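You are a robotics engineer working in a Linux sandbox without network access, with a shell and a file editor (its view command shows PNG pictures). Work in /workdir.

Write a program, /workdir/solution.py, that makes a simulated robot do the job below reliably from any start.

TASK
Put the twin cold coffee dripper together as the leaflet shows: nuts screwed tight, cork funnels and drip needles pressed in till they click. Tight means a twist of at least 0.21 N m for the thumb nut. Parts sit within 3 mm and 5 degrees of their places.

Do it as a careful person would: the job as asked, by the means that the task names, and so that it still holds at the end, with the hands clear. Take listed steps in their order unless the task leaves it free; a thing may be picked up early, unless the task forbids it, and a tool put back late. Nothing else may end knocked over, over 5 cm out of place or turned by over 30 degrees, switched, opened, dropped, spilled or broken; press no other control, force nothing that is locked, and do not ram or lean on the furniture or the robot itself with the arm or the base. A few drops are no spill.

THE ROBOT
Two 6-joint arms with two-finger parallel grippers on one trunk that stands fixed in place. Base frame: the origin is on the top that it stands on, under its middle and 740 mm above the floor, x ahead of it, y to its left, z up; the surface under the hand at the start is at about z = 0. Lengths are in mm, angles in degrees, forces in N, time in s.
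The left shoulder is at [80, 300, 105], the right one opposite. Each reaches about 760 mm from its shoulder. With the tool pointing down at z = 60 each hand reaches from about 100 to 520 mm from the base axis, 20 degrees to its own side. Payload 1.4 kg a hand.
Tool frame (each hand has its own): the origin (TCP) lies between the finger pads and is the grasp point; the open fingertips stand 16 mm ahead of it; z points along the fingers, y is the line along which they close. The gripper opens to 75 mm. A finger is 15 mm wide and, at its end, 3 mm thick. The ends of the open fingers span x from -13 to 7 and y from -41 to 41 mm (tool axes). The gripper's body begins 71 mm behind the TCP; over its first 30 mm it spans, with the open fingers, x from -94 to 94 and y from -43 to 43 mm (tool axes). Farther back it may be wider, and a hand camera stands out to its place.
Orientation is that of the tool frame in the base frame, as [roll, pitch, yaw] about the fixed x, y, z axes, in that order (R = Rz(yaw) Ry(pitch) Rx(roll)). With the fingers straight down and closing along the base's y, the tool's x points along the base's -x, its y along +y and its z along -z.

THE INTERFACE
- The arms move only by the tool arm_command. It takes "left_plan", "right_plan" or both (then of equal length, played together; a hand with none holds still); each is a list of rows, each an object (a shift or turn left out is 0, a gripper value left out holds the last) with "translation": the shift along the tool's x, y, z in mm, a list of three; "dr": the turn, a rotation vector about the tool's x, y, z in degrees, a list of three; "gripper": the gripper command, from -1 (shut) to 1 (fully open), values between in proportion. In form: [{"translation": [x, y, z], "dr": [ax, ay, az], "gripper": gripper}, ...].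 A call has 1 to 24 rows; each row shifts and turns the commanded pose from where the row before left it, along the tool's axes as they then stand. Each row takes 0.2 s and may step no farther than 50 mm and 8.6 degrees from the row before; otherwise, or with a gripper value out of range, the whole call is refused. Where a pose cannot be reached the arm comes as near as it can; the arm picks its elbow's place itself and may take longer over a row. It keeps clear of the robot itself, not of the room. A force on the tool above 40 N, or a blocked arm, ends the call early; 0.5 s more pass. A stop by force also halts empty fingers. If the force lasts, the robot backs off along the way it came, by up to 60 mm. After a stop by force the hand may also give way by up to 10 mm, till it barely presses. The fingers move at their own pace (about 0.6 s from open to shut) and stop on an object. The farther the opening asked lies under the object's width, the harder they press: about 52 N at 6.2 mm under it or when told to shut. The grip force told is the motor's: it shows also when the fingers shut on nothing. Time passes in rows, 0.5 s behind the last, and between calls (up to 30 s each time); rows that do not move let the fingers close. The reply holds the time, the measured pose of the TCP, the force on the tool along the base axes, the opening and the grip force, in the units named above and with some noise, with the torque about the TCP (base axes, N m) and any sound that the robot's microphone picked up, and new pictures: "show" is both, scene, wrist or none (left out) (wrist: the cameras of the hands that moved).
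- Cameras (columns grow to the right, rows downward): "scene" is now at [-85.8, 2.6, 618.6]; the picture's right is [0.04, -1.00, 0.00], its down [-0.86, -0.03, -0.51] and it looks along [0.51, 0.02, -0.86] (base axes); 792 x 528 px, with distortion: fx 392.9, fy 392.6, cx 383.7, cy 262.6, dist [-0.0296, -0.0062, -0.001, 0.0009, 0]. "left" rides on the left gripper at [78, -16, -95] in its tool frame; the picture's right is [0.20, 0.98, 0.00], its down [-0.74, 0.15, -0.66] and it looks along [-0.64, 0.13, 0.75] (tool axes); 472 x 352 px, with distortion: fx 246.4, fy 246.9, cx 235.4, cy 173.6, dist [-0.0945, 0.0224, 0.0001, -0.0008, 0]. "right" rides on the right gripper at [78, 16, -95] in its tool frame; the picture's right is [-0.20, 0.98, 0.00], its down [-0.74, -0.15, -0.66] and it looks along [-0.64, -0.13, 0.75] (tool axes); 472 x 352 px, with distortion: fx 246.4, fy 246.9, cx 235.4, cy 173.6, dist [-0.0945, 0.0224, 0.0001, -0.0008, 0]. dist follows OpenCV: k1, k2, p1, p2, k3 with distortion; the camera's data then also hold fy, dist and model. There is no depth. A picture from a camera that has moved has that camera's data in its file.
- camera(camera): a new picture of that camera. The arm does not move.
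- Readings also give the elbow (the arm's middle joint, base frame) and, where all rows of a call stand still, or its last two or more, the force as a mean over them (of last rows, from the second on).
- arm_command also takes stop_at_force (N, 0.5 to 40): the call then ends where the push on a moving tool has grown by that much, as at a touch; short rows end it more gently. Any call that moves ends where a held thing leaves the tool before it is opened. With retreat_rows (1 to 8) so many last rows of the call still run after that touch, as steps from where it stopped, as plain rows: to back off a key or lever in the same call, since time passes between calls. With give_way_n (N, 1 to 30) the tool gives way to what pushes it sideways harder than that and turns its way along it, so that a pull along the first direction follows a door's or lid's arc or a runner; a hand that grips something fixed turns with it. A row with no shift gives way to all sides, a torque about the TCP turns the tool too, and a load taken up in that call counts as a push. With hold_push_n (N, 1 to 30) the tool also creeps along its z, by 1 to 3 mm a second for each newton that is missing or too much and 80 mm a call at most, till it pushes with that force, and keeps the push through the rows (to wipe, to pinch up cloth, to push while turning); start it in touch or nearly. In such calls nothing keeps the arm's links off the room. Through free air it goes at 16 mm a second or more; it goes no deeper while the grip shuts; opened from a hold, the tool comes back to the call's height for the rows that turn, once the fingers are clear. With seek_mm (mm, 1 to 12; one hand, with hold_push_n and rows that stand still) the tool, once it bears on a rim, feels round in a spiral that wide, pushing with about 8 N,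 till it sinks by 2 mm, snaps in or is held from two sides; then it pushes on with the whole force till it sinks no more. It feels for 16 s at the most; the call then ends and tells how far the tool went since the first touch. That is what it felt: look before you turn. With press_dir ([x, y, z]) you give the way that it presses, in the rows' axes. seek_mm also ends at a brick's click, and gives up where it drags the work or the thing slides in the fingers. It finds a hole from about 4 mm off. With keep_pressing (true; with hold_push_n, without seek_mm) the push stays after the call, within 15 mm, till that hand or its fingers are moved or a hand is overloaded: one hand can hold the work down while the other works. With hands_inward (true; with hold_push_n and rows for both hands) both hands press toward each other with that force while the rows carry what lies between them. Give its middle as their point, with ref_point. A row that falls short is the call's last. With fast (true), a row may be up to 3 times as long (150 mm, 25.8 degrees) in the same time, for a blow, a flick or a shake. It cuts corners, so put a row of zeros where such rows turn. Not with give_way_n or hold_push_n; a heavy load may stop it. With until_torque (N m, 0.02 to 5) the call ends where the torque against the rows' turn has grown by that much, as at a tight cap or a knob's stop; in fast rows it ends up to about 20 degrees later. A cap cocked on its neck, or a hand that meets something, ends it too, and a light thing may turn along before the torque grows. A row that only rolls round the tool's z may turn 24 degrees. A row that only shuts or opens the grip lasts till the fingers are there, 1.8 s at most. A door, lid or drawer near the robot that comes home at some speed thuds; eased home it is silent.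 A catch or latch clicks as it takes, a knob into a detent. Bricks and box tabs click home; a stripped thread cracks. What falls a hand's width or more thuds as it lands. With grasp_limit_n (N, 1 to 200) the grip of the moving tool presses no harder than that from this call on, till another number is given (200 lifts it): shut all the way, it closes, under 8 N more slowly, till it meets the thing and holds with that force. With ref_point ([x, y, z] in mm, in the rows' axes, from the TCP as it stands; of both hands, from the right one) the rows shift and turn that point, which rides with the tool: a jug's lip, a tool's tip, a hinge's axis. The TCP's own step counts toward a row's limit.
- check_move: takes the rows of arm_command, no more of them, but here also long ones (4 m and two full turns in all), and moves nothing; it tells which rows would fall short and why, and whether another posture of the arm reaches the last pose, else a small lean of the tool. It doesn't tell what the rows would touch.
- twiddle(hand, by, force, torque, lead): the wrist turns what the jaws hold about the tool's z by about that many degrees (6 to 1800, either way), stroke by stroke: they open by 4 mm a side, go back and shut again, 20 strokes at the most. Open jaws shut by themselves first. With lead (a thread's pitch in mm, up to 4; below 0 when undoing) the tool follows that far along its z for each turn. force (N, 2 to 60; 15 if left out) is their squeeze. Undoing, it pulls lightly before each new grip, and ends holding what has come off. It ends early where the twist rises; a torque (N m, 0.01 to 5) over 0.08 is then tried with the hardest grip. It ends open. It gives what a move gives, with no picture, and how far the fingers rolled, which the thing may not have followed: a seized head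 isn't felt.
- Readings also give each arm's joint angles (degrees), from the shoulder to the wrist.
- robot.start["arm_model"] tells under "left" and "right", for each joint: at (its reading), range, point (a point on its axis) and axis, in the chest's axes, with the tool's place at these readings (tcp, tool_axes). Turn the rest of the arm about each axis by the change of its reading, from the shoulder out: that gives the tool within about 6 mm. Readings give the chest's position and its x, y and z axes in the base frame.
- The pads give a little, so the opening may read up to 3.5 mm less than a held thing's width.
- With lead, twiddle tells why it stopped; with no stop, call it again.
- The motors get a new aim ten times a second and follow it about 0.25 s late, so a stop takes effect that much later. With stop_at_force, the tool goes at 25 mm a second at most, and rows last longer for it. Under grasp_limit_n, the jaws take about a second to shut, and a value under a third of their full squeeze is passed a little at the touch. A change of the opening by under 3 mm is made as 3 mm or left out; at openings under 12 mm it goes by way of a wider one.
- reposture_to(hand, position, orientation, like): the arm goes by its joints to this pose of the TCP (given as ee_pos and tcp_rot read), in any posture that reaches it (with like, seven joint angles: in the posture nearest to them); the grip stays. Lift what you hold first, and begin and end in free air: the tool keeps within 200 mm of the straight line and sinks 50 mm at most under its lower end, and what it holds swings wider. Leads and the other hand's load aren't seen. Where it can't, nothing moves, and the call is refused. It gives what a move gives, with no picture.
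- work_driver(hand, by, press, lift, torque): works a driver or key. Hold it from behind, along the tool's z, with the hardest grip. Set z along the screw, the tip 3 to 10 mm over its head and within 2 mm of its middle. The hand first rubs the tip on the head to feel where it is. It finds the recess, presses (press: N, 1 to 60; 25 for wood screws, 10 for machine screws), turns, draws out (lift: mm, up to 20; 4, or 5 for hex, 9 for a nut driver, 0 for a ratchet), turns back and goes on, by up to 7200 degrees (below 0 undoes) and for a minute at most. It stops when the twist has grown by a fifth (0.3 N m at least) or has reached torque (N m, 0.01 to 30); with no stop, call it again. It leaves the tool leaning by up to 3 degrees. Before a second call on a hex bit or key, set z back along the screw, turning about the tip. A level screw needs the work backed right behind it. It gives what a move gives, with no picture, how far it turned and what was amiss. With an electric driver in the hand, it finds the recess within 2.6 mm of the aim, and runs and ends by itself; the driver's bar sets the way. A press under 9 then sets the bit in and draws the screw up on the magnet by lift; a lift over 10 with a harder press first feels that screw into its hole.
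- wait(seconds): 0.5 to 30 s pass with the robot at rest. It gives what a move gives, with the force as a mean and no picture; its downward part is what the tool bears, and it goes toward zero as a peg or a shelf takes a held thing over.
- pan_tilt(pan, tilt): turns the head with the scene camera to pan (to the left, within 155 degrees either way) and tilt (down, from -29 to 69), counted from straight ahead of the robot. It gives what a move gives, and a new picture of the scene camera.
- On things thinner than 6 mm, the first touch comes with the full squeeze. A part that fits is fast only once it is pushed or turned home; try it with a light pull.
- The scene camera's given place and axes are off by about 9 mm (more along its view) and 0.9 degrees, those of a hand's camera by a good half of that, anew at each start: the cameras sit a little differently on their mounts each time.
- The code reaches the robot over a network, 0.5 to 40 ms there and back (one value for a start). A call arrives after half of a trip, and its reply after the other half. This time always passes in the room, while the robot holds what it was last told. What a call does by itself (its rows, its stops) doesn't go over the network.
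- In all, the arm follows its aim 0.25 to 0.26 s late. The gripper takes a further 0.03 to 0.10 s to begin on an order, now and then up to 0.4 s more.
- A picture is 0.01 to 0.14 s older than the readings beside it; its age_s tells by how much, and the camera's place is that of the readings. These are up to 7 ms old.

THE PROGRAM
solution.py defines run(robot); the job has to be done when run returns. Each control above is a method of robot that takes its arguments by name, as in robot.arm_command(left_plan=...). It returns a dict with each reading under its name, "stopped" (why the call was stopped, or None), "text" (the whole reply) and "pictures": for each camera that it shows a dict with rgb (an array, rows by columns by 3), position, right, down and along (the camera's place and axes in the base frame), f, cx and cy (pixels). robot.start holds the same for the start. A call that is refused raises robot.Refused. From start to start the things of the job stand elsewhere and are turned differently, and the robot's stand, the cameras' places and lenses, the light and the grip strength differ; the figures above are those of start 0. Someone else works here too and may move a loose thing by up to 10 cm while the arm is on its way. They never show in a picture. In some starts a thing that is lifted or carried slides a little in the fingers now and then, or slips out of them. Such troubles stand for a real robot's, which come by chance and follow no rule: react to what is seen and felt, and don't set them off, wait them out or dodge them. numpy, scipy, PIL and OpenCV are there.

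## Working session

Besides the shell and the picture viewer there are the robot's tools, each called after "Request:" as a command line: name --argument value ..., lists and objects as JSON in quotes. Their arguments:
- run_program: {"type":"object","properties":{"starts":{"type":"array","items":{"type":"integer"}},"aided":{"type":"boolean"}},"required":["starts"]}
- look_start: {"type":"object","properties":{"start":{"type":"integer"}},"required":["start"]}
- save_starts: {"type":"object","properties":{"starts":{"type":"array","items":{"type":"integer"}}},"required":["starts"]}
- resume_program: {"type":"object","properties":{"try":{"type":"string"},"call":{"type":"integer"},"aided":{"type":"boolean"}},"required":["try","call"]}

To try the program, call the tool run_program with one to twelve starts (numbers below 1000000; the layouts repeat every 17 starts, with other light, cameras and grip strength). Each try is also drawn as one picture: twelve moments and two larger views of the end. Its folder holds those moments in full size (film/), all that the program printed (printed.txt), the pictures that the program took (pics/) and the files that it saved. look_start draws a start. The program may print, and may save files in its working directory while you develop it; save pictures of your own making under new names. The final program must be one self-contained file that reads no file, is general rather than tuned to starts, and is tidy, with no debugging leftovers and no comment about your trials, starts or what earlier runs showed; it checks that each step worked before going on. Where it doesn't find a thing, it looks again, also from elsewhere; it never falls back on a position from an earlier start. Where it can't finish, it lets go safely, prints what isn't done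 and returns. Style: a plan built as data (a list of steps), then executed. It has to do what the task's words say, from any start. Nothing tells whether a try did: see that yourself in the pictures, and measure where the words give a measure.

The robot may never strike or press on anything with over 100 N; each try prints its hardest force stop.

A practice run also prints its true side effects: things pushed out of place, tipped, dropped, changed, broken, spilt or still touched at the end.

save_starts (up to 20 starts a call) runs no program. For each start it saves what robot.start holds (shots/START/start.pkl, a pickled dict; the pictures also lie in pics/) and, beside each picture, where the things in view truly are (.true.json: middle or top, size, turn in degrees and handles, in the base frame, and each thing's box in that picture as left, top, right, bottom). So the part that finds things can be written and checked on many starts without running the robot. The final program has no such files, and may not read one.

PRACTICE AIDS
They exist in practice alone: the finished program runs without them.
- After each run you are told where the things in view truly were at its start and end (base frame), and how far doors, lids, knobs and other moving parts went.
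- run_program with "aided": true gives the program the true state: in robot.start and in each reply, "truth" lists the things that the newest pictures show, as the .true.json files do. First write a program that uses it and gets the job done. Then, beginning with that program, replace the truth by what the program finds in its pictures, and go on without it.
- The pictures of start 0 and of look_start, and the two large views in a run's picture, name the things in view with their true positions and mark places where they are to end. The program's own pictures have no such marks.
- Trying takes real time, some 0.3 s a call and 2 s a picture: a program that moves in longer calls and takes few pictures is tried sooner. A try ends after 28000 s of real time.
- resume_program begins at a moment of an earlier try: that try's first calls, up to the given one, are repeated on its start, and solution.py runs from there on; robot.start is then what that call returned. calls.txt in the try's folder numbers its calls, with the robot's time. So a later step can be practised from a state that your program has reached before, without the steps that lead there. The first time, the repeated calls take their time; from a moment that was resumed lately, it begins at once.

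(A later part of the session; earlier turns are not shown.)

```bash
cd /workdir; cat src/d*.py
```

```text
# ---------------------------------------------------------------------------
# The arms
# ---------------------------------------------------------------------------
class Trouble(Exception):
    """A step did not go as planned."""


class DeadEnd(Trouble):
    """A step cannot be done, and trying it again would not help."""


FULL_OPENING = 75.0
JOINT_LEVER = np.radians([450, 450, 400, 260, 200, 100])  # mm that the hand moves for a degree
JOINT_FLEX = np.array([0, 0.06, 0.04, 0.7, 0.7, 0])  # degrees per N m that the motors do not see
TRAVEL_POSTURE = np.array([0.0, -30.0, 90.0, 78.0, 0.0, 0.0])

# The left hand's camera and fingers in its tool frame; the right hand is their mirror image.
CAMERA_MOUNT = shift(77.85, -16.15, -95.2)
CAMERA_MOUNT[:3, :3] = Rotation.from_matrix([[0.2028, -0.7388, -0.6426], [0.9792, 0.1535, 0.1326], [0, -0.6561, 0.7546]]).as_matrix()
FINGER_HULL = np.array([[5.5, 0, 16.5], [5.5, 3, 16.5], [5.7, 7.7, -12], [6, 25, -52], [6, 25, -74], [-60, 25, -64],
                        [-60, 3, -46], [-8.5, 3, 12.5], [-8.5, 0, 12.5], [-60, 0, -46], [-60, 0, -64], [6, 0, -64]])
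FINGER_OUTLINES = {
    -1: [[(5.4, -2.8, 16.15), (5.7, -7.65, -11.8), (5.85, -25.2, -54.2), (6.1, -25, -62.1), (-59.7, -24.8, -62.4)],
         [(5.4, -2.8, 16.15), (3.8, -0.3, 17.5), (-9.3, 0.3, 10.6), (-60, -3.1, -46.2)]],
    1: [[(4.5, 0.3, 15.85), (5.2, 3, 16.2), (5.5, 7.7, -11.5), (4.9, 23.8, -48.5), (3.5, 25.4, -73.85)],
        [(4.5, 0.3, 15.85), (-6.7, -0.4, 13.7), (-52.1, 2, -37.55)],
        [(6.7, -34.7, -64.4), (7.15, -22.8, -64.4)], [(-2.2, -35.5, -64.3), (-20, -35.3, -63.9)]],
}
LINK_BALLS = {
    1: [(0, 0, z, 46) for z in (0, 40, 80, 125, 170, 215, 264)],
    2: [(-40, 0, 40, 44)] + [(-60, 0, z, 36) for z in (85, 125, 165, 205)],
    3: [(0, 0, 0, 42), (0, 0, 40, 42)],
    4: [(-45, 0, 0, 34), (-72, 0, 0, 34)],
    5: [(0, 0, 0, 42), (0, 0, 40, 40)],
}
HAND_BALLS = [(x, y, -82, 21) for x in (-76, -44, -12) for y in (-26, 0, 26)]


def polyline(corners, spacing):
    return np.vstack([segment(a, b, spacing) for a, b in zip(corners, corners[1:])])


@dataclass(eq=False)
class Fingers:
    """The outline of a hand's own fingers, as a thing that edges can be fitted to."""
    lines: np.ndarray
    pose: np.ndarray
    foot = np.zeros(3)

    def edges(self, eye, spacing):
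        return apply(self.pose, self.lines[:, :3]), self.lines[:, 3:] @ self.pose[:3, :3].T


class Arm:
    """One arm: where its hand truly is, given what the motors read, and how to move it."""

    # Joint offsets, shift and tilt of the arm's foot, joint flex beyond the usual, shift of the hand.
    ERROR_SPREAD = np.array([0.5, 0.5, 0.5, 4, 4, 4, 8, 8, 5, 0.4, 0.4, 0.4, 0.04, 0.04, 0.3, 0.3, 3, 3, 3])

    def __init__(self, robot, name):
        self.robot, self.name, self.side = robot, name, SIDES[name]
        self.mount = np.diag([1.0, self.side, 1.0, 1.0]) @ CAMERA_MOUNT @ np.diag([self.side, 1.0, 1.0, 1.0])
        self.errors = np.zeros(len(self.ERROR_SPREAD))
        self.load = None
        self.hold = None  # how the load is held
        self.grip = None  # pose of the load in the tool frame
        self.bias = np.zeros(6)  # by how much the aim has to lead for the joints to arrive
        self.clicked = False
        self.shunned = []  # postures at which something went wrong
        self.read(robot.start)
        self.aim = self.joints

    # -- where the hand is --------------------------------------------------

    def read(self, reply):
        tool = shift(*reply[f"{self.name}_ee_pos"])
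        tool[:3, :3] = Rotation.from_euler("xyz", reply[f"{self.name}_tcp_rot"], degrees=True).as_matrix()
        self.joints = inverse_kinematics(tool, self.side, slack=np.inf)
        self.opening = reply[f"{self.name}_grip_width"]
        self.twist = reply[f"{self.name}_moment"][Z]
        self.reply = reply
        self.clicked |= "snap" in str(reply.get("heard"))
        if self.load:
            self.load.pose = self.tool() @ self.grip
        return reply

    def footing(self):
        return nudge(self.errors[6:12], np.array([LINKS[0][0, 3], self.side * ARM_SPACING, 0]))

    def camera(self, joints):
        return self.tool(joints) @ self.mount

    def misreading(self, joints):
        """By how much the joints truly stand beyond their readings."""
        return self.errors[:6] + (JOINT_FLEX + np.r_[0, self.errors[12:16], 0]) * weight_torques(joints)

    def links(self, joints):
        footing = self.footing()
        links = [footing @ pose for pose in link_poses(joints + self.misreading(joints), self.side)]
        return links[:6] + [links[6] @ shift(*self.errors[16:])]

    def tool(self, joints=None):
        return self.links(self.joints if joints is None else joints)[-1]

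    def joints_for(self, tool):
        joints = inverse_kinematics(inv(self.footing()) @ tool @ shift(*-self.errors[16:]), self.side)
        return joints - self.misreading(joints - self.misreading(joints))

    def margin(self, joints):
        """Degrees left to the nearest joint limit, also for the elbow as it truly stands: stretched, it spoils the readings."""
        elbow = inverse_kinematics(self.tool(joints), self.side)[..., 2]
        return np.minimum(joint_margin(joints), np.nan_to_num(elbow, nan=-99.0) - JOINT_RANGE[2, 0])

    def leaning_out(self, tools, angles, pivot):
        """Tool poses turned about a point of the tool, so that the fingers point further away from the arm's foot."""
        wrist = (tools @ inv(WRIST_TO_TCP))[..., :3, 3]
        outward = turn(Z, np.degrees(np.arctan2(wrist[..., 1] - self.side * ARM_SPACING, wrist[..., 0] - LINKS[0][0, 3])))
        about = tools @ shift(*pivot)
        about[..., :3, :3] = (outward @ turn(Y, -angles) @ inv(outward) @ about)[..., :3, :3]
        return about @ inv(shift(*pivot))

    def eased(self, tools, most, pivot):
        """Tool poses leaning out by as much as keeps the wrist off its stop."""
        excess = np.nan_to_num(self.joints_for(tools)[..., 3]) - (JOINT_RANGE[3, 1] - 3)
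        return self.leaning_out(tools, np.clip(excess, 0, most), pivot)

    def jacobian(self, joints, point):
        """For a degree of each joint, the shift (mm) of a point of the tool and the tool's turn (degrees)."""
        *links, tool = self.links(joints)
        axes = np.stack([link[..., :3, axis] for link, axis in zip(links, JOINT_AXES)], -2)
        levers = np.stack([(tool @ shift(*point) - link)[..., :3, 3] for link in links], -2)
        return np.concatenate([np.radians(np.cross(axes, levers)), axes], -1)

    def give(self, joints, point):
        """By how much the joints' aim has to lead for a point of the tool to press down with one newton."""
        return -np.degrees(self.jacobian(joints, point)[..., 2]) * (1 / JOINT_STIFFNESS + JOINT_FLEX / 1000)

    def softness(self, joints, point):
        """By how many mm the TCP's aim leads for each newton with which a point of the tool presses down."""
        return norm((self.give(joints, point)[..., None] * self.jacobian(joints, np.zeros(3))[..., :3]).sum(-2), axis=-1)

    def finger_points(self, corners, sign, opening):
        return (np.asarray(corners, float) + [0, sign * opening / 2, 0]) * [1, self.side, 1]

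    def body_balls(self):
        """Balls (x, y, z, radius) that cover the whole arm as it stands."""
        links, hand = self.links(self.joints), self.hand_balls(self.opening)
        parts = [(links[link], np.array(balls, float)) for link, balls in LINK_BALLS.items()] + [(links[6], hand[hand[:, 3] > 0])]
        parts.append((links[6], np.array([(x, y, z, 30) for x, z in ((-5, -8), (-20, -45)) for y in (-35, 35)], float)))
        parts.append((links[0], np.array([(0, 0, 25, 44), (8, 0, 65, 48)], float)))
        return np.vstack([np.c_[apply(pose, balls[:, :3]), balls[:, 3]] for pose, balls in parts])

    def hand_balls(self, opening):
        """Balls (x, y, z, radius) in the tool frame that cover the gripper and its camera."""
        outline = np.vstack([FINGER_HULL, polyline([*FINGER_HULL, FINGER_HULL[0]], 7)[:, :3]])
        fingers = np.vstack([self.finger_points(outline * [1, sign, 1], sign, opening) for sign in (1, -1)])
        stalk = np.linspace(self.mount[:3, 3], [0, 0, -110], 5)
        return np.vstack([np.c_[fingers, np.zeros(len(fingers))], HAND_BALLS, np.c_[stalk, [16, 9, 9, 9, 9]]])

    # -- pictures -------------------------------------------------------------

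    def view(self, reply=None):
        """The hand camera's picture, from the given reply or newly taken, with the fingers masked."""
        reply = reply or self.robot.camera(camera=self.name)
        view = View(reply["pictures"][self.name], self)
        view.pose = self.mount
        for sign in (1, -1):
            view.mask_hull(self.finger_points(FINGER_HULL * [1, sign, 1], sign, self.opening), 2)
        view.mask_hull(np.array([(x, y, z) for x in (-70, 7) for y in (-60, 60) for z in (-70, -74)], float), 3)
        view.screen = (shift(x=-8) @ self.mount)[X]
        view.reading, view.pose = self.joints, self.camera(self.joints)
        return view

    def find_camera_mount(self, reply):
        """Fit the camera's place on the hand to the outline of the open fingers; tells whether that worked."""
        lines = np.vstack([polyline(self.finger_points(corners, sign, self.opening), 2.0)
                           for sign, outlines in FINGER_OUTLINES.items() for corners in outlines])
        view, fingers = View(reply["pictures"][self.name]), Fingers(lines, np.eye(4))
        view.pose = self.mount
        align([view], [fingers], [], self.mount, [5, 5, 5, 0.4, 0.4, 0.4], (4, 3, 2, 2, 1.5, 1.5), search=True)
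        found = view.agreement(fingers, [])[0] > 0.75
        if found:
            self.mount = inv(fingers.pose) @ self.mount
        return found

    # -- moving ---------------------------------------------------------------

    def follow(self, waypoints, opening=None, rest=1, pace=1.0, **options):
        """Send the joints' aim through the waypoints. Returns the last reply."""
        aims = [self.aim]
        for waypoint in within_range(waypoints):
            start, count = aims[-1], 1
            while not fits_rows(link_poses(np.linspace(start, waypoint, count + 1), self.side)[-1], pace):
                count += 1 + count // 8
            aims += list(np.linspace(start, waypoint, count + 1)[1:])
        return self.send(aims[1:] + [aims[-1]] * rest, {} if opening is None else {0: opening}, **options)

    def send(self, aims, openings, show="none", **options):
        """Send one row for each aim of the joints; openings maps the number of a row to the opening asked from there on."""
        aims = within_range(aims)
        poses = link_poses(np.array([self.aim, *aims]), self.side)[-1]
        steps = inv(poses[:-1]) @ poses[1:]
        rows = [{"translation": step[:3, 3].tolist(), "dr": spin.tolist()} for step, spin in zip(steps, rotation_vector(steps))]
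        for number, opening in openings.items():
            rows[number]["gripper"] = float(np.clip(2 * opening / FULL_OPENING - 1, -1, 1))
        for first in range(0, len(rows), 24):
            last = min(first + 24, len(rows))
            reply = self.command(rows[first:last], show=show if last == len(rows) else "none", **options)
            self.aim = aims[last - 1]
        return reply

    def command(self, rows, **options):
        try:
            reply = self.read(self.robot.arm_command(**{f"{self.name}_plan": rows}, **options))
        except self.robot.Refused as refusal:
            raise Trouble(f"the {self.name} arm refused to move: {refusal}") from refusal
        if "out of reach" in reply["text"]:
            self.shunned.append(self.joints)
            raise Trouble(f"the {self.name} arm fell short")
        if reply["stopped"]:
            raise Trouble(f"the {self.name} arm was {reply['stopped']}")
        return reply

    def resync(self, joints=None):
        """Give the arm an absolute aim, which rows alone cannot."""
        joints = self.joints if joints is None else joints
        pose = link_poses(joints, self.side)[-1]
        angles = Rotation.from_matrix(pose[:3, :3]).as_euler("xyz", degrees=True)
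        try:
            self.read(self.robot.reposture_to(hand=self.name, position=pose[:3, 3].tolist(), orientation=angles.tolist(),
                                              like=self.reply[f"{self.name}_joint angles"]))
            self.aim = joints
        except self.robot.Refused:
            self.aim = self.joints

    def glide(self, tools, rest=0, **options):
        """Move through nearby tool poses, one row each."""
        joints = self.joints_for(np.array(tools))
        if joint_margin(joints).min() < -3:
            raise Trouble(f"the {self.name} arm does not reach there")
        return self.follow(joints + self.bias, rest=rest, **options)

    def learn_bias(self, tool, gain):
        self.bias = np.clip(self.bias + gain * (self.joints_for(tool) - self.joints), -3, 3)

    def settle(self, tool, tolerance=1.5):
        """Creep up on a tool pose in free air."""
        for most in (22, 9, 9):  # at first the joints' friction alone may hold the hand up
            error = self.tool()[:3, 3] - tool[:3, 3]
            DEV("settle", error, self.reply[f"{self.name}_contact_force"])
            if norm(error / [1, 1, 1.5]) < tolerance:
                return
            if error[2] > most:
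                self.shunned.append(self.joints)
                raise Trouble(f"the {self.name} hand has come down on something")
            self.learn_bias(tool, 0.8)
            self.glide([tool])


class Head:
    """The scene camera on its mast."""

    ERROR_SPREAD = np.array([6, 6, 8, 0.5, 0.5, 0.5])  # shift and tilt of the camera on its mount

    def __init__(self, robot, arms):
        self.robot, self.arms = robot, arms
        self.errors = np.zeros(6)

    def camera(self, told):
        return told @ nudge(self.errors)

    def view(self, reply):
        view = View(reply["pictures"]["scene"], self)
        view.pose = self.camera(view.reading)
        for arm in self.arms:
            view.mask_balls(arm.body_balls() + [0, 0, 0, 8])
        return view

    def look(self, pan, tilt=55.0):
        return self.view(self.robot.pan_tilt(pan=float(np.clip(pan, -80, 80)), tilt=tilt))


def within_range(joints):
    if np.isnan(joints).any():
        raise Trouble("the arm is too short for that")
    return np.clip(joints, JOINT_RANGE[:, 0] + 0.3, JOINT_RANGE[:, 1] - 0.3)


def fits_rows(poses, pace):
    steps = inv(poses[:-1]) @ poses[1:]
    return norm(steps[:, :3, 3], axis=1).max() <= 45 * pace and norm(rotation_vector(steps), axis=1).max() <= 8 * pace


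# ---------------------------------------------------------------------------
# Keeping clear of things
# ---------------------------------------------------------------------------
ROBOT_BODY = [Thing("mast", standing(-40, 0), Shape([Round(52, 0, 700)]))] + [
    Thing("arm foot", standing(60, side * ARM_SPACING), Shape([Round(50, 0, 130), Block(36, 100, 0, 6)])) for side in (1, -1)]
KEEP_OUT = [Thing("mast", standing(-20, 0), Shape([Round(60, 0, 700)]))] + [  # the body as the robot guards it
    Thing("arm foot", standing(66, side * ARM_SPACING), Shape([Round(56, 0, 110), Block(40, 115, 0, 55)])) for side in (1, -1)]
PARKED = {side: np.array([135.0 * side, 20.0, 55.0, 75.0, 0.0, 0.0]) for side in (1, -1)}
PARKED_ARMS = {side: Thing("upper arm", link_poses(PARKED[side], side)[1], Shape([Round(48, 0, 290)])) for side in (1, -1)}
SELF_GAP = 12.0  # the robot refuses to come nearer than this to its own upper arm
CLOSE_BONUS = 8.0
THINGS, BODY, CLUTTER, HAND_HEIGHT, LOAD_HEIGHT = range(5)  # the gaps that a Clearance tells
TRAVEL_ROOM = np.array([28.0, 22.0, 28.0, 112.0, 112.0])  # high enough to pass over any loose part


def gaps(points, radii, obstacles):
    """For each of a stack of point sets, the smallest gap to the obstacles, up to 60 mm."""
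    gap = np.full(len(points), 60.0)
    for thing in obstacles:
        near = thing.near(points, 60 + radii)
        if near.any():
            distance = np.full(near.shape, np.inf)
            distance[near] = thing.distance(points[near])
            gap = np.minimum(gap, (distance - radii).min(1))
    return gap


class Clearance:
    """Tells how far an arm in given postures, with what it carries, stays from everything else.

    The hand is meant to come close to the things in `close`, so its gaps to those count for more.
    The cargo, given as points in the tool frame, is not checked against its mates.
    """

    def __init__(self, arm, obstacles, clutter, opening, cargo=None, close=(), mates=()):
        self.arm, self.clutter, self.close, self.mates = arm, [clutter], list(close), mates
        self.obstacles = [thing for thing in obstacles if thing not in close and thing is not arm.load] + clutter.furniture
        self.hand, self.cargo = arm.hand_balls(opening), cargo

    def __call__(self, joints):
        flat = np.reshape(joints, (-1, 6))
        usable = joint_margin(flat) > -1
        found = np.full((len(flat), len(TRAVEL_ROOM)), -999.0)
        if usable.any():
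            found[usable] = self.smallest_gaps(self.arm.links(flat[usable]))
        for posture in self.arm.shunned:
            found[:, BODY] = np.fmin(found[:, BODY], travel(flat, posture) / 2 - 15)
        return found.reshape(np.shape(joints)[:-1] + found.shape[1:])

    def smallest_gaps(self, links):
        def carried(*parts):
            points = [balls[:, :3] @ links[link][:, :3, :3].transpose(0, 2, 1) + links[link][:, None, :3, 3] for link, balls in parts]
            return np.concatenate(points, 1), np.concatenate([balls[:, 3] for link, balls in parts])

        def lowest(points, radii):
            return (points[..., 2] - radii).min(1)

        limbs = [(link, np.array(balls, float)) for link, balls in LINK_BALLS.items()]
        held = [] if self.cargo is None else [(6, np.c_[self.cargo, np.zeros(len(self.cargo))])]
        arm, hand, front = carried((1, limbs[0][1][2:]), *limbs[1:]), carried((6, self.hand)), carried((6, self.hand), *held)
        things = [gaps(*hand, self.obstacles), gaps(*hand, self.close) + CLOSE_BONUS, gaps(*arm, self.obstacles + self.close)]
        if held:
            things.append(gaps(*carried(*held), [thing for thing in self.obstacles + self.close if thing not in self.mates]))
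        along, offset = links[1][:, None, :3, 2], front[0] - links[1][:, None, :3, 3]
        beside = offset - along * np.clip((offset * along).sum(-1, keepdims=True), 0, LINKS[2][2, 3])
        body = KEEP_OUT + [PARKED_ARMS[-self.arm.side]]
        own = [(norm(beside, axis=-1) - front[1]).min(1) - LINK_BALLS[1][0][3] - SELF_GAP,
               gaps(*front, body), gaps(*carried(*limbs[1:]), body), gaps(*arm, KEEP_OUT[:1])]
        return np.c_[np.min(things, 0), np.min(own, 0), np.minimum(gaps(*front, self.clutter), gaps(*arm, self.clutter)),
                     np.minimum(lowest(*hand), lowest(*carried(*limbs[1:]))), lowest(*front)]


def travel(a, b):
    return norm((np.asarray(a) - b) * JOINT_LEVER, axis=-1)


def find_route(start, goal, clearance, room=TRAVEL_ROOM):
    """Waypoints from one posture to another that keep room around the arm, less near both ends."""
    start_gaps, goal_gaps = clearance(np.array([start, goal])) - 1.5

    def roomy(path):
        near_ends = np.minimum(start_gaps + 0.12 * travel(path, start)[:, None], goal_gaps + 0.12 * travel(path, goal)[:, None])
        return (clearance(path) >= np.minimum(room, near_ends)).all()

    def free(a, b):
        path = np.linspace(a, b, int(travel(a, b) / 14) + 3)
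        return all(roomy(path[k::3]) for k in range(3))

    if free(start, goal):
        return [goal]
    random = np.random.default_rng(0)
    raised = [np.r_[end[0], TRAVEL_POSTURE[1:]] for end in (start, goal)]
    vias = [end + share * (high - end) for share in (0.25, 0.5, 1.0) for end, high in zip((start, goal), raised)]
    vias[4:4] = [(start + goal) / 2 + share * ((raised[0] + raised[1]) - (start + goal)) / 2 for share in (0.3, 0.6)]
    trees = [[[start]], [[goal]]]
    for attempt in range(250):
        if attempt < len(vias):
            via = vias[attempt]
        else:
            ends = random.permutation([start, goal, *raised])
            via = ends[0] + random.uniform(0, 0.7) * (ends[1] - ends[0]) + random.normal(0, [12, 10, 10, 12, 10, 15])
        if not roomy(via[None]):
            continue
        branches = []
        for tree in trees:
            nearest = sorted(tree, key=lambda branch: travel(branch[-1], via) + 40 * len(branch))[:3]
            branch = next((branch for branch in nearest if free(branch[-1], via)), None)
            if branch:
                tree.append(branch + [via])
                branches.append(branch)
        if len(branches) == 2:
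            return (branches[0] + [via] + branches[1][::-1])[1:]
    if room[THINGS] > 15:
        return find_route(start, goal, clearance, room - 9)
    raise Trouble("there is no free way for the arm")
```

```bash
cd /workdir; sed -n 1,290p src/j*.py
```

```text
# ---------------------------------------------------------------------------
# Handling the parts
# ---------------------------------------------------------------------------
HOVER = 10.0  # height over a rim from which the hand looks before it goes in
PRESSING_FORCES = (19, 19, 19, 19, 22, 22, 22, 26, 26, 26, 30, 30)  # N, one after the other
PRELOAD = 12.0  # N with which a press begins
PRELOAD_LEAD = 66.0  # by which the aim may lead for that; the robot stops an arm that trails by much more
THREAD_TURNS, THREAD_PITCH = 6.0, 1.0
TIGHT_TWIST = 0.30  # N m; safely over what is asked, and under that at which the fingers slip
LEAST_TWIST = 0.25  # as the mean of many readings, where the fingers do slip


def spiral(count):
    """Offsets along and across the camera's view that cover ever more ground around the middle."""
    return [np.sqrt(k) * np.array([1.4 * np.cos(2.4 * k), 0.8 * np.sin(2.4 * k), 0]) for k in range(count)]


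def looks_seated(thing, off):
    """Whether a part that seems to be off its place by a shift and a turn may still be in it; it cannot be too low."""
    return norm(off[:2]) < 5 and off[2] < 3.5 and norm(off[3:5]) < (3.5 if thing.shape.height > 50 else 6)


class Job(Workplace):
    """The steps of the plan."""

    def __init__(self, robot):
        super().__init__(robot)
        self.way_out = []  # postures that lead back up from where the hand has gone down
        self.turned = {}  # degrees by which each nut has been screwed down
        self.slides = []  # a part for each time that it has seemed to slide
        self.fastened = set()  # the parts that have clicked or are tight

    # -- places ---------------------------------------------------------------

    def seat_pose(self, step):
        return self.world.seat(*step.key)

    def beside(self, step):
        return [thing for (kind, place), thing in self.world.fitted.items() if kind in SEATS[step.kind].beside and place * step.place >= 0]

    def seat_berth(self, step):
        seat, world = SEATS[step.kind], self.world
        assembly = [world.base, *world.fitted.values()]
        obstacles = [thing for thing in world.things if thing.kind != step.kind or thing in assembly]
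        return Berth(step.kind, HOLDS[step.kind], raised(self.seat_pose(step), seat.stop), seat.rims[0] + HOVER - seat.stop,
                     obstacles, world.clutter, self.beside(step), assembly)

    def sources(self, kind):
        """Berths of the parts that are still to be fitted; of one alone, if that is astray."""
        world, berths = self.world, []
        loose = [thing for thing in world.of_kind(kind) if thing not in world.fitted.values()]
        for thing in [thing for thing in loose if world.astray(thing)][:1] or loose:
            hold, surface = hold_for(kind, thing.pose), apply(thing.pose, thing.shape.surface)
            touching = [other for other in world.things if other is not thing and other.distance(surface).min() < 3]
            lift = max(hold.lift, (SEATS[kind].rims[0] + HOVER) * world.on_base(thing))
            berths.append(Berth(kind, hold, thing.pose, lift, world.things, world.clutter, [thing] + touching))
        return berths

    def free_spots(self, kind, hold, lying=False):
        """Berths where a part can be left on the bare table, the roomiest first; the shelf goes back on its rest."""
        world = self.world
        obstacles = [thing for thing in world.things if thing is not self.arm.load]
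        if lying:
            stances = [resting(kind, tilt, yaw) for tilt in FALLEN_TILTS.get(kind, ())[:1] for yaw in range(0, 360, 45)]
        else:
            stances = [turn(Z, yaw_of(world.base.pose) + yaw) for yaw in {"leg": (0, 90), "needle": (), "shelf": ()}.get(kind, (0,))]
            for rest in world.of_kind("shelf rest") if kind == "shelf" else ():
                yield Berth(kind, hold, raised(rest.pose, rest.shape.height), hold.lift, obstacles, world.clutter, [rest], [rest])
        places = np.array([(x, y, 0) for x in range(140, 500, 20) for y in range(-600, 601, 20)], float)
        room = np.min([thing.distance(places + 10 * UP) for thing in obstacles + ROBOT_BODY + [world.clutter]], 0)
        room[~world.near_base(places, 380)] = 0
        while room.max() > 50:
            place = places[room.argmax()]
            room[norm(places - place, axis=1) < 50] = 0
            for stance in stances:
                yield Berth(kind, hold, shift(*place) @ stance, hold.lift, obstacles, world.clutter, mates=[])

    # -- going down to a berth and back up --------------------------------------

    def descend(self, way):
        """From the top of a way up to where it becomes straight, and a picture from there."""
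        self.way_out = within_range(way)
        return self.arm.view(self.arm.follow(way[:-SLANT_STEPS - 2:-1], rest=2, show="wrist"))

    def mark_way_out(self, berth, grasp):
        """Leave by the way up from a berth rather than by the way the hand came, if the arm reaches all along it."""
        way = berth.way_up(self.arm, grasp)
        if not np.isnan(way).any():
            self.way_out = way

    def leave(self):
        """Back up to the height for travelling, and a picture from there."""
        arm, way = self.arm, self.way_out
        self.way_out = []
        nearest = norm(arm.tool(way)[:, :3, 3] - arm.tool()[:3, 3], axis=1).argmin()
        return arm.view(arm.follow(way[min(nearest + 1, len(way) - 1):] + arm.bias, rest=2, show="wrist"))

    def steer(self, poses, **options):
        """Move the load through nearby poses."""
        return self.arm.glide(self.holding(np.array(poses)), **options)

    def holding(self, poses):
        arm = self.arm
        return arm.eased(poses @ inv(arm.grip), arm.hold.cant, arm.grip[:3, 3])

    def height_over(self, goal):
        return self.arm.load.foot[2] - goal[2, 3]

    # -- taking -----------------------------------------------------------------

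    def fetch(self, step):
        """Take up a part in such a way that it can be brought to its place."""
        for attempt in range(10):
            if not self.world.searched or not self.sources(step.kind):
                self.search()
            sources, seat = self.sources(step.kind), self.seat_berth(step)
            if not sources:
                raise DeadEnd(f"no {step.kind} is to be found")
            carry = self.next_carry(sources, seat)
            if self.take(carry, look_around=attempt < 3):
                if carry.target is seat:
                    return
                self.set_down(carry.target)
        raise Trouble(f"the {step.kind} is not where it seemed to be")

    def next_carry(self, sources, seat):
        """The way to bring a part to its seat or, if it lies awkwardly, to a handier spot first."""
        kind, hold, thing = seat.kind, sources[0].hold, sources[0].close[0]
        direct = Carry(NO_MERIT) if self.world.astray(thing) and kind != "needle" else best_carry(sources, seat, self.arms)
        if direct.merit > GOOD_MERIT:
            return direct
        options = [replace(direct, merit=direct.merit + 15)] if direct.arm else []
        for lying in [False] * (tilt_of(thing.pose) < 150) + [True] * (not thing.upright):
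            for spot in self.free_spots(kind, hold, lying):
                carry = best_carry(sources, spot, self.arms, staging=True)
                if carry.arm:
                    erecting, stop = lying and kind != "needle", spot.as_source()
                    goal = replace(spot, hold=stop.hold, pose=standing(*spot.pose[:2, 3])) if erecting else seat
                    onward = best_carry([stop], goal, self.arms, staging=erecting)
                    if onward.arm:
                        options.append(replace(carry, merit=min(carry.merit, onward.merit - 10) - 25 * lying))
                if any(option.merit > GOOD_MERIT + 15 - 2 * len(options) - 25 * lying for option in options):
                    return max(options, key=lambda option: option.merit)
        if not options:
            raise Trouble(f"neither hand can get at the {kind}")
        return max(options, key=lambda option: option.merit)

    def take(self, carry, look_around):
        """Take up a part; tells whether things were as expected, and it did."""
        self.use(carry.arm)
        arm, world, source = self.arm, self.world, carry.source
        thing, hold = source.close[0], source.hold
        DEV("take", thing.kind, thing.foot, arm.name, carry.merit, 180 - tilt_of(carry.grasp), heading_of(thing.pose @ carry.grasp), "to", carry.target.pose[:3, 3], tilt_of(carry.target.pose))
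        views = [self.go_and_look(source.way_up(arm, carry.grasp)[-1], hold.opening)]
        near = [other for other in world.things if other.kind in LOOSE_KINDS and other not in world.fitted.values()
                and other is not thing and look_around and norm(other.foot - thing.foot) < 200 and views[0].steepness(other.foot) > 0.5]
        as_known = world.review(views[0], [thing] + near)
        DEV("view", "approach", views[0], [thing] + near, world.things)
        if as_known:
            views.append(self.descend(replace(source, pose=thing.pose).way_up(arm, carry.grasp)))
            as_known = world.review(views[1], [thing])
            if not as_known:
                DEV("view", "look", views[1], [thing], world.things)
                views.append(self.leave())
        if not as_known:
            world.find_missing(views[-1])
            if thing not in world.things:
                arm.shunned.append(views[0].reading)
            return False
        if thing.kind in world.lost_kinds and correct_way_up(views, thing, world.things):
            self.leave()
            return False
        pose = pinpoint(views, thing, world.things)
        DEV("view", "look", views[1], [Thing(thing.kind, pose)], [other for other in world.things if other is not thing])
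        DEV("truth", arm, Thing(thing.kind, pose))
        self.mark_way_out(replace(source, pose=pose), carry.grasp)
        tool = pose @ carry.grasp
        heights = np.linspace(source.lift, 1, int(source.lift / 10) + 2)[1:]
        arm.glide(arm.eased(np.array([raised(tool, height) for height in heights]), hold.cant, hold.pads))
        arm.settle(tool)
        self.close_on(source)
        slip = difference(inv(arm.tool()) @ pose, inv(carry.grasp), hold.pads)
        arm.load, arm.hold, arm.grip = thing, hold, nudge(slip * [1, 0, 1, 0, 1, 0], hold.pads) @ inv(carry.grasp)
        DEV("gripped", arm.opening, slip)
        if thing.kind == "shelf" and not world.of_kind("shelf rest"):
            world.things.append(Thing("shelf rest", pose @ shift(z=-FIXTURES["shelf"][0])))
        self.check_load(self.leave(), carry.target)
        return True

    def check_load(self, view, target):
        """Make sure that the part is still between the fingers, and that it has not slid on its way to a seat."""
        arm, thing = self.arm, self.arm.load
        if abs(arm.opening - arm.hold.width) > 5:
            raise Trouble(f"the {thing.kind} has left the fingers")
        others = [other for other in self.world.things if other is not thing]
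        slid, proof = find_slide(view, thing, arm.tool() @ shift(*arm.hold.pads), opaque(others))
        DEV("truth", arm, thing)
        DEV("view", "inhand", view, [slid if proof > arm.hold.proof else thing], others)
        if proof > arm.hold.proof * (1 + 0.6 * self.slides.count(thing)):  # a misleading glint would show again each time
            DEV("SLID", slid.foot - thing.foot, proof)
            self.slides.append(thing)
            thing.pose, arm.grip = slid.pose, inv(arm.tool()) @ slid.pose
            if self.world.base in target.mates and thing.kind != "needle":
                raise Trouble(f"the {thing.kind} has slid in the fingers")

    # -- putting ----------------------------------------------------------------

    def bring(self, berth):
        """Carry the load to just above a berth. Returns its turn there, and a picture."""
        arm = self.arm
        merit, grasp = berth.best(arm, inv(arm.grip))
        DEV("bring", merit, heading_of(berth.pose @ grasp))
        if merit < NO_MERIT:
            raise Trouble(f"the {berth.kind} cannot be brought there as it is held")
        spin = grasp @ arm.grip
        self.check_load(self.go_and_look(berth.way_up(arm, grasp)[-1]), berth)
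        view = self.descend(berth.way_up(arm, spin @ inv(arm.grip)))
        self.check_load(view, berth)
        return spin, view

    def set_down(self, spot):
        goal = spot.pose @ self.bring(spot)[0]
        self.poise(raised(goal, 12), 2.0)
        self.touch_down(goal, -5, 3.5)

    def put_straight_down(self):
        load, self.way_out = self.arm.load, self.arm.joints[None]
        height = apply(load.pose, load.shape.surface)[:, 2].min()
        self.touch_down(raised(load.pose, -height), height - 6, 14)

    def touch_down(self, goal, start, lag):
        """Lower the load from a height over a pose till it lags by so much, and leave it there."""
        for height in np.arange(start, -36, -6):
            if not self.lower(goal, height, height + lag, 0):
                break
        self.let_go(shift(*(self.arm.load.foot - goal[:3, 3])[:2]) @ goal)
        self.leave()

    def put_aside(self, stances=(False, True)):
        """Set the load down on the best of the free spots, if there is any; lying only if it has to be."""
        arm = self.arm
        for lying in stances:
            spots = list(self.free_spots(arm.load.kind, arm.hold, lying))
            merits = [spot.best(arm, inv(arm.grip))[0] - 0.02 * norm(spot.pose[:3, 3] - arm.load.foot) for spot in spots]
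            if max(merits, default=NO_MERIT) > NO_MERIT:
                return self.set_down(spots[np.argmax(merits)])

    def let_go(self, pose):
        thing, self.arm.load = self.arm.load, None
        thing.pose = pose
        self.release(self.arm.hold.opening)
        if thing.kind in DISCS and not thing.upright:
            self.world.lose(thing)

    def release(self, opening):
        """Take the strain off the arm, then open the fingers."""
        self.arm.follow([self.arm.joints], rest=0)
        self.arm.follow([self.arm.aim], opening=opening, rest=3)

    def poise(self, pose, tolerance=0.9):
        """Bring the load to rest at a pose, always coming from above so that the joints' friction acts alike."""
        arm = self.arm
        for _ in range(5):
            self.steer([raised(pose, height) for height in (5.5, 5.5, 2.5, 0)])
            error = arm.load.foot - pose[:3, 3]
            good = norm(error[:2]) < tolerance and abs(error[2]) < 3.5
            DEV("poise", error)
            if norm(error) > 20:
                arm.shunned.append(arm.joints)
                raise Trouble(f"the {arm.load.kind} has met something")
            arm.learn_bias(self.holding(pose), 0.3 if good else 0.7)
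            if good:
                return

    def lower(self, goal, end, enough, shove):
        """Lower the load to a height over a pose, with a push if it sticks; tells whether it came down far enough."""
        arm, start = self.arm, self.height_over(goal)
        if start > end + 2:
            self.steer([raised(goal, height) for height in np.linspace(start, end, int((start - end) / 4) + 2)[1:]])
        if shove and self.height_over(goal) > enough:
            DEV("shove", shove, self.height_over(goal))
            joints = arm.joints_for(self.holding(raised(goal, end + 2)))
            arm.follow([joints + arm.bias + shove * arm.give(joints, arm.grip[:3, 3])], rest=0)
        DEV("lower", difference(arm.load.pose, goal, arm.load.foot), end, enough)
        return self.height_over(goal) < enough

    def pass_rim(self, goal, rim, end, shove, allowance):
        """Try to bring the load past a rim and on down to a height; tells whether it went in, allowing for an error in its height."""
```

```bash
cd /workdir; sed -n 290,560p src/j*.py; cat src/z*.py
```

```text
        """Try to bring the load past a rim and on down to a height; tells whether it went in, allowing for an error in its height."""
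        self.poise(raised(goal, rim + 5))
        if rim - end > 6:
            if not self.lower(goal, rim - 6, rim - 3.5 + allowance, shove):
                return False
            goal = shift(*(self.arm.load.foot - goal[:3, 3]) * [0.5, 0.5, 0]) @ goal
        return self.lower(goal, end - 2, end + min(3, 0.4 * rim) + allowance, shove)

    def rise(self, goal, height):
        """Bring the load back up to a height over a pose, and take a picture from there."""
        heights = np.linspace(self.height_over(goal), height, int(abs(height - self.height_over(goal)) / 8) + 2)
        return self.arm.view(self.steer([raised(goal, height) for height in heights], rest=1, show="wrist"))

    def fit(self, step):
        """Put a part in its place."""
        seat = SEATS[step.kind]
        if step.key in self.world.fitted:
            return
        if not self.arm.load:
            self.fetch(step)
        arm, thing, berth = self.arm, self.arm.load, self.seat_berth(step)
        spin, view = self.bring(berth)
        arm.clicked = False
        for rim, end in zip(seat.rims, [rim + HOVER for rim in seat.rims[1:]] + [seat.stop]):
            for number, offset in enumerate(spiral(seat.pecks)):
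                goal = self.seat_for_arm(step, view) @ spin
                DEV("goal", offset, difference(goal, self.seat_pose(step) @ spin, goal[:3, 3]))
                goal = shift(*apply(turn(Z, heading_of(arm.tool())), offset + [seat.lead, 0, 0])) @ goal
                if self.pass_rim(goal, rim, end, seat.shove, min(0.6 * number, 1.5) * (rim < 8)):
                    break
                view = self.rise(goal, rim + HOVER)
                self.check_load(view, berth)
            else:
                raise Trouble(f"the {step.kind} does not go in")
            if end > seat.stop:
                view = arm.view()
        self.world.fitted[step.key] = thing
        self.turned[thing] = 0.0
        if arm.clicked:
            self.fastened.add(thing)
        self.let_go(raised(self.seat_pose(step), seat.rest * (not arm.clicked)) @ spin)
        if not self.seems_seated(self.leave(), step):
            self.inspect(step)

    def seat_for_arm(self, step, view):
        """A seat in terms of the arm. The shelf hides its own, so it is taken to be off as much as the place where the shelf lay."""
        if step.kind == "shelf":
            rest = self.world.of_kind("shelf rest")[0]
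            error = inv(self.world.surveyed["shelf"]) @ raised(rest.pose, rest.shape.height)
            if norm(error[:3, 3]) < 8 and abs(yaw_of(error)) < 1:
                return self.seat_pose(step) @ error
        return Sighting(self.world, view, step).seat()

    def seems_seated(self, view, step):
        """Whether one picture leaves no doubt that a part sits in its place."""
        world = self.world
        thing = world.fitted.pop(step.key)
        sighting = Sighting(world, view, step)
        world.fitted[step.key] = thing
        expected = sighting.seat() @ inv(self.seat_pose(step)) @ thing.pose
        view, others = view.suited_to(thing.kind), [seen for other, seen in sighting.copies.items() if other is not thing]
        seated, astray = thing.close_up(expected), thing.close_up(expected)
        align([view], [seated], others, expected, [1.5, 1.5, 1.5, 0.7, 0.7, 0], search=True)
        off = align([view], [astray], others, expected, [3, 3, 4, 4, 4, 0], search=True)
        match, rival = view.bears_out(seated, others), view.bears_out(astray, others)
        DEV("VERIFY", str(step), off, match, rival)
        DEV("view", "verify", view, [astray], others)
        DEV("truth", self.arm, thing)
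        return match > 0.5 * sure(thing.kind) and (rival < 1.15 * match + 0.03 or looks_seated(thing, off))

    def inspect(self, step):
        """Make sure from two sides that a part sits in its place; if it does not, it counts as a loose part again."""
        world, thing = self.world, self.world.fitted[step.key]
        seen, credit = self.examine(thing)
        DEV("INSPECT", difference(seen.pose, thing.pose, thing.middle))
        if credit > 0.6 * BORNE_OUT and looks_seated(thing, difference(seen.pose, thing.pose, thing.middle)):
            return
        del world.fitted[step.key]
        self.fastened.discard(thing)
        if credit < BORNE_OUT:
            world.lose(thing)
            raise Trouble(f"the {thing.kind} is not in its place")
        thing.pose = seen.pose
        raise Trouble(f"the {thing.kind} sits askew")

    # -- fastening --------------------------------------------------------------

    def fastening_berth(self, step):
        world, thing, seat = self.world, self.world.fitted[step.key], SEATS[step.kind]
        return Berth(step.kind, HOLDS[seat.handle or step.kind], standing(*thing.foot, yaw_of(world.base.pose)), 18,
                     world.things, world.clutter, [thing] + self.beside(step), force=seat.force)

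    def approach(self, step, berth, arm, grasp):
        """Bring the hand down to a part that is in its place; returns its berth as the camera sees it."""
        self.use(arm)
        way = berth.way_up(arm, grasp)
        self.go(way[-1], berth.hold.opening)
        seen = Sighting(self.world, self.descend(way), step).seat()
        berth = replace(berth, pose=seen @ inv(self.seat_pose(step)) @ berth.pose)
        self.mark_way_out(berth, grasp)
        arm.glide([raised(berth.pose, height) @ grasp for height in (10, 5, 1)])
        arm.settle(berth.pose @ grasp)
        return berth

    def close_on(self, berth):
        arm = self.arm
        arm.follow([arm.aim], opening=0, rest=4)
        if abs(arm.opening - berth.hold.width) > 4:
            arm.shunned.append(arm.joints)
            raise Trouble(f"the fingers did not close on the {berth.kind}")

    def press(self, step):
        """Press a part in till it clicks."""
        self.fit(step)
        thing = self.world.fitted[step.key]
        if thing in self.fastened:
            return
        berth = self.fastening_berth(step)
        hold, carry = berth.hold, best_carry([berth], berth, self.arms)
        if carry.arm is None:
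            raise Trouble(f"neither hand can press the {step.kind}")
        carry.arm.clicked = False
        self.approach(step, berth, carry.arm, carry.grasp)
        DEV("stack", self, step, "open")
        if hold.width < hold.opening:
            self.close_on(berth)
        arm, start = self.arm, self.arm.joints
        DEV("stack", self, step, "shut")
        with suppress(Trouble):  # under this strain the arm may count as blocked; the click alone tells
            self.bear_down(hold.pads)
        if arm.clicked:
            self.fastened.add(thing)
            thing.pose = self.seat_pose(step)
        DEV("stack", self, step, "click")
        arm.resync(arm.joints_for(raised(arm.tool(start), -3.5)))
        DEV("stack", self, step, "relax")
        self.release(hold.opening)
        DEV("stack", self, step, "free")
        self.leave()
        if thing not in self.fastened:
            arm.shunned.append(start)
            raise Trouble(f"the {step.kind} did not click")

    def bear_down(self, point):
        """Press straight down with a point of the tool, ever harder, till something clicks."""
        arm, start = self.arm, self.arm.joints
        give, preload = arm.give(start, point), min(PRELOAD, PRELOAD_LEAD / arm.softness(start, point))
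        DEV("softness", arm.name, arm.softness(start, point), 180 - tilt_of(arm.tool()), heading_of(arm.tool()))
        arm.follow([start + share * preload * give for share in (0.5, 0.5, 1)], rest=0)
        way, spin = (give @ arm.jacobian(start, point)).reshape(2, 3) @ link_poses(arm.aim, arm.side)[-1][:3, :3]
        for force in PRESSING_FORCES:
            if not arm.clicked:
                arm.command([{"dr": spin.tolist()}] * 2, hold_push_n=force, press_dir=(way / norm(way)).tolist())
                DEV("press", force, apply(arm.tool(), point) - apply(arm.tool(start), point))

    def best_stroke(self, berth):
        """The arm and the grasp for the longest clockwise stroke about a nut, and its length."""
        turns, options = np.arange(350, -1, -10.0), []
        for rank, arm in enumerate(self.arms):
            for lean in HOLDS["nut"].leans:
                grasps = turn(Z, turns) @ HOLDS["nut"].grasp(lean)
                merits = berth.merits(arm, grasps)
                for steps in range(4, 15):
                    worst = np.min([np.roll(merits, -k) for k in range(steps + 1)], 0)
                    options.append((4 * steps + worst.max() - 6 * rank - 0.3 * abs(lean - 22), arm, grasps[worst.argmax()], 10.0 * steps))
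        merit, arm, grasp, stroke = max(options, key=lambda option: option[0])
        if merit < NO_MERIT:
            raise Trouble("neither hand can turn the nut")
        DEV("stroke", arm.name, merit, 180 - tilt_of(grasp), heading_of(grasp), stroke)
        return arm, grasp, stroke

    def tighten(self, step):
        """Screw a nut down stroke by stroke, till the wrist feels that it is tight."""
        self.fit(step)
        nut, hold, berth = self.world.fitted[step.key], HOLDS["nut"], self.fastening_berth(step)
        if nut in self.fastened:
            return
        arm, grasp, stroke = self.best_stroke(berth)
        berth = self.approach(step, berth, arm, grasp)
        seat = raised(berth.pose, -self.nut_height(nut))

        def swing(start, end, pace, opening, pause, rest):
            """Set the fingers, wait so many rows for them, and turn the hand about the nut."""
            angles = np.linspace(start, end, int(np.ceil(abs(end - start) / pace)) + 1)[1:]
            aims = arm.joints_for(raised(seat, self.nut_height(nut) - 0.5) @ turn(Z, -angles) @ grasp) + arm.bias
            arm.send([arm.aim] * pause + [*aims] + [aims[-1]] * rest, {0: opening}, fast=True)

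        idle, twists, angle = [0.055], [0.0], 0.0  # idle: the twists that the joints' friction alone shows
        limit = max(self.turned[nut], 360 * THREAD_TURNS) + 400
        while nut not in self.fastened and self.turned[nut] < limit:
            if angle > stroke - 5:
                swing(angle, 0, 23, hold.opening - 6, 2, 1)
                angle = 0.0
            free = 360 * THREAD_TURNS - 120 - self.turned[nut]
            by = min(stroke - angle, free if free > 24 else 24 if twists[-1] < 0.07 else 9 if twists[-1] < 0.18 else 5)
            swing(angle, angle + by, 17, 0, 0 if angle else 3, 2)
            angle, self.turned[nut] = angle + by, self.turned[nut] + by
            nut.pose = raised(self.seat_pose(step), self.nut_height(nut))
            if abs(arm.opening - hold.width) > 4:
                raise Trouble("the fingers lost the nut")
            if free > 24:
                idle.append(arm.twist)
            twists.append(arm.twist - np.median(idle))
            DEV("twist", self.turned[nut], twists[-1], arm.aim - arm.joints, arm.reply[f"{arm.name}_moment"], arm.opening)
            if twists[-1] > TIGHT_TWIST or np.mean(twists[-8:]) > LEAST_TWIST:
                self.fastened.add(nut)
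        self.mark_way_out(replace(berth, pose=seat), turn(Z, -angle) @ grasp)
        arm.follow([arm.aim], opening=hold.opening, rest=3)
        self.leave()
        if nut not in self.fastened:
            raise Trouble("the nut does not get tight")

    def nut_height(self, nut):
        return THREAD_PITCH * max(0.0, THREAD_TURNS - self.turned[nut] / 360)

    # -- when things go wrong -----------------------------------------------------

    def recover(self):
        """Relax the arm and bring it up into free air, with whatever it still holds."""
        arm = self.arm
        arm.resync()
        if arm.load and abs(arm.opening - arm.hold.width) > 5:
            self.world.lose(arm.load)
            arm.load = None
        if not arm.load:
            arm.follow([arm.aim], opening=min(FULL_OPENING, max(arm.opening + 16, 34)), rest=3)
        if len(self.way_out):
            self.leave()

    def start_afresh(self, step):
        """After trouble, set down what is held so as to take it anew, or see whether the step's part is still in its place."""
        self.recover()
        if self.arm.load:
            self.put_aside(stances=(False,) if self.seat_berth(step).best(self.arm, inv(self.arm.grip))[0] > NO_MERIT else (False, True))
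        elif step.key in self.world.fitted:
            with suppress(Trouble):
                self.inspect(step)

    def attempt(self, step, tries=8):
        for number in range(1, tries + 1):
            try:
                if number > 1:
                    self.start_afresh(step)
                DEV("step", self, step)
                return getattr(self, step.action)(step)
            except Exception as trouble:
                DEV("TROUBLE", str(step), trouble, *[] if isinstance(trouble, Trouble) else ["CRASH", traceback.format_exc()])
                if number == tries or isinstance(trouble, DeadEnd):
                    raise

    def withdraw(self):
        """Put down what is still in the hand, at worst right where it is, and get the hands clear."""
        for put_down in [self.put_aside] * 2 + [self.put_straight_down] * 3:
            with suppress(Exception):
                self.recover()
                if self.arm.load:
                    put_down()
                if not self.arm.load:
                    return self.park()


def run(robot):
    job, plan = Job(robot), build_plan()
    try:
        job.survey()
        while plan:
            job.attempt(plan[0])
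            plan.pop(0)
    except Exception as trouble:
        print(f"Stopped, because {trouble}. Not done: {', '.join(map(str, plan))}.")
    if job.world.clutter:
        job.withdraw()
```

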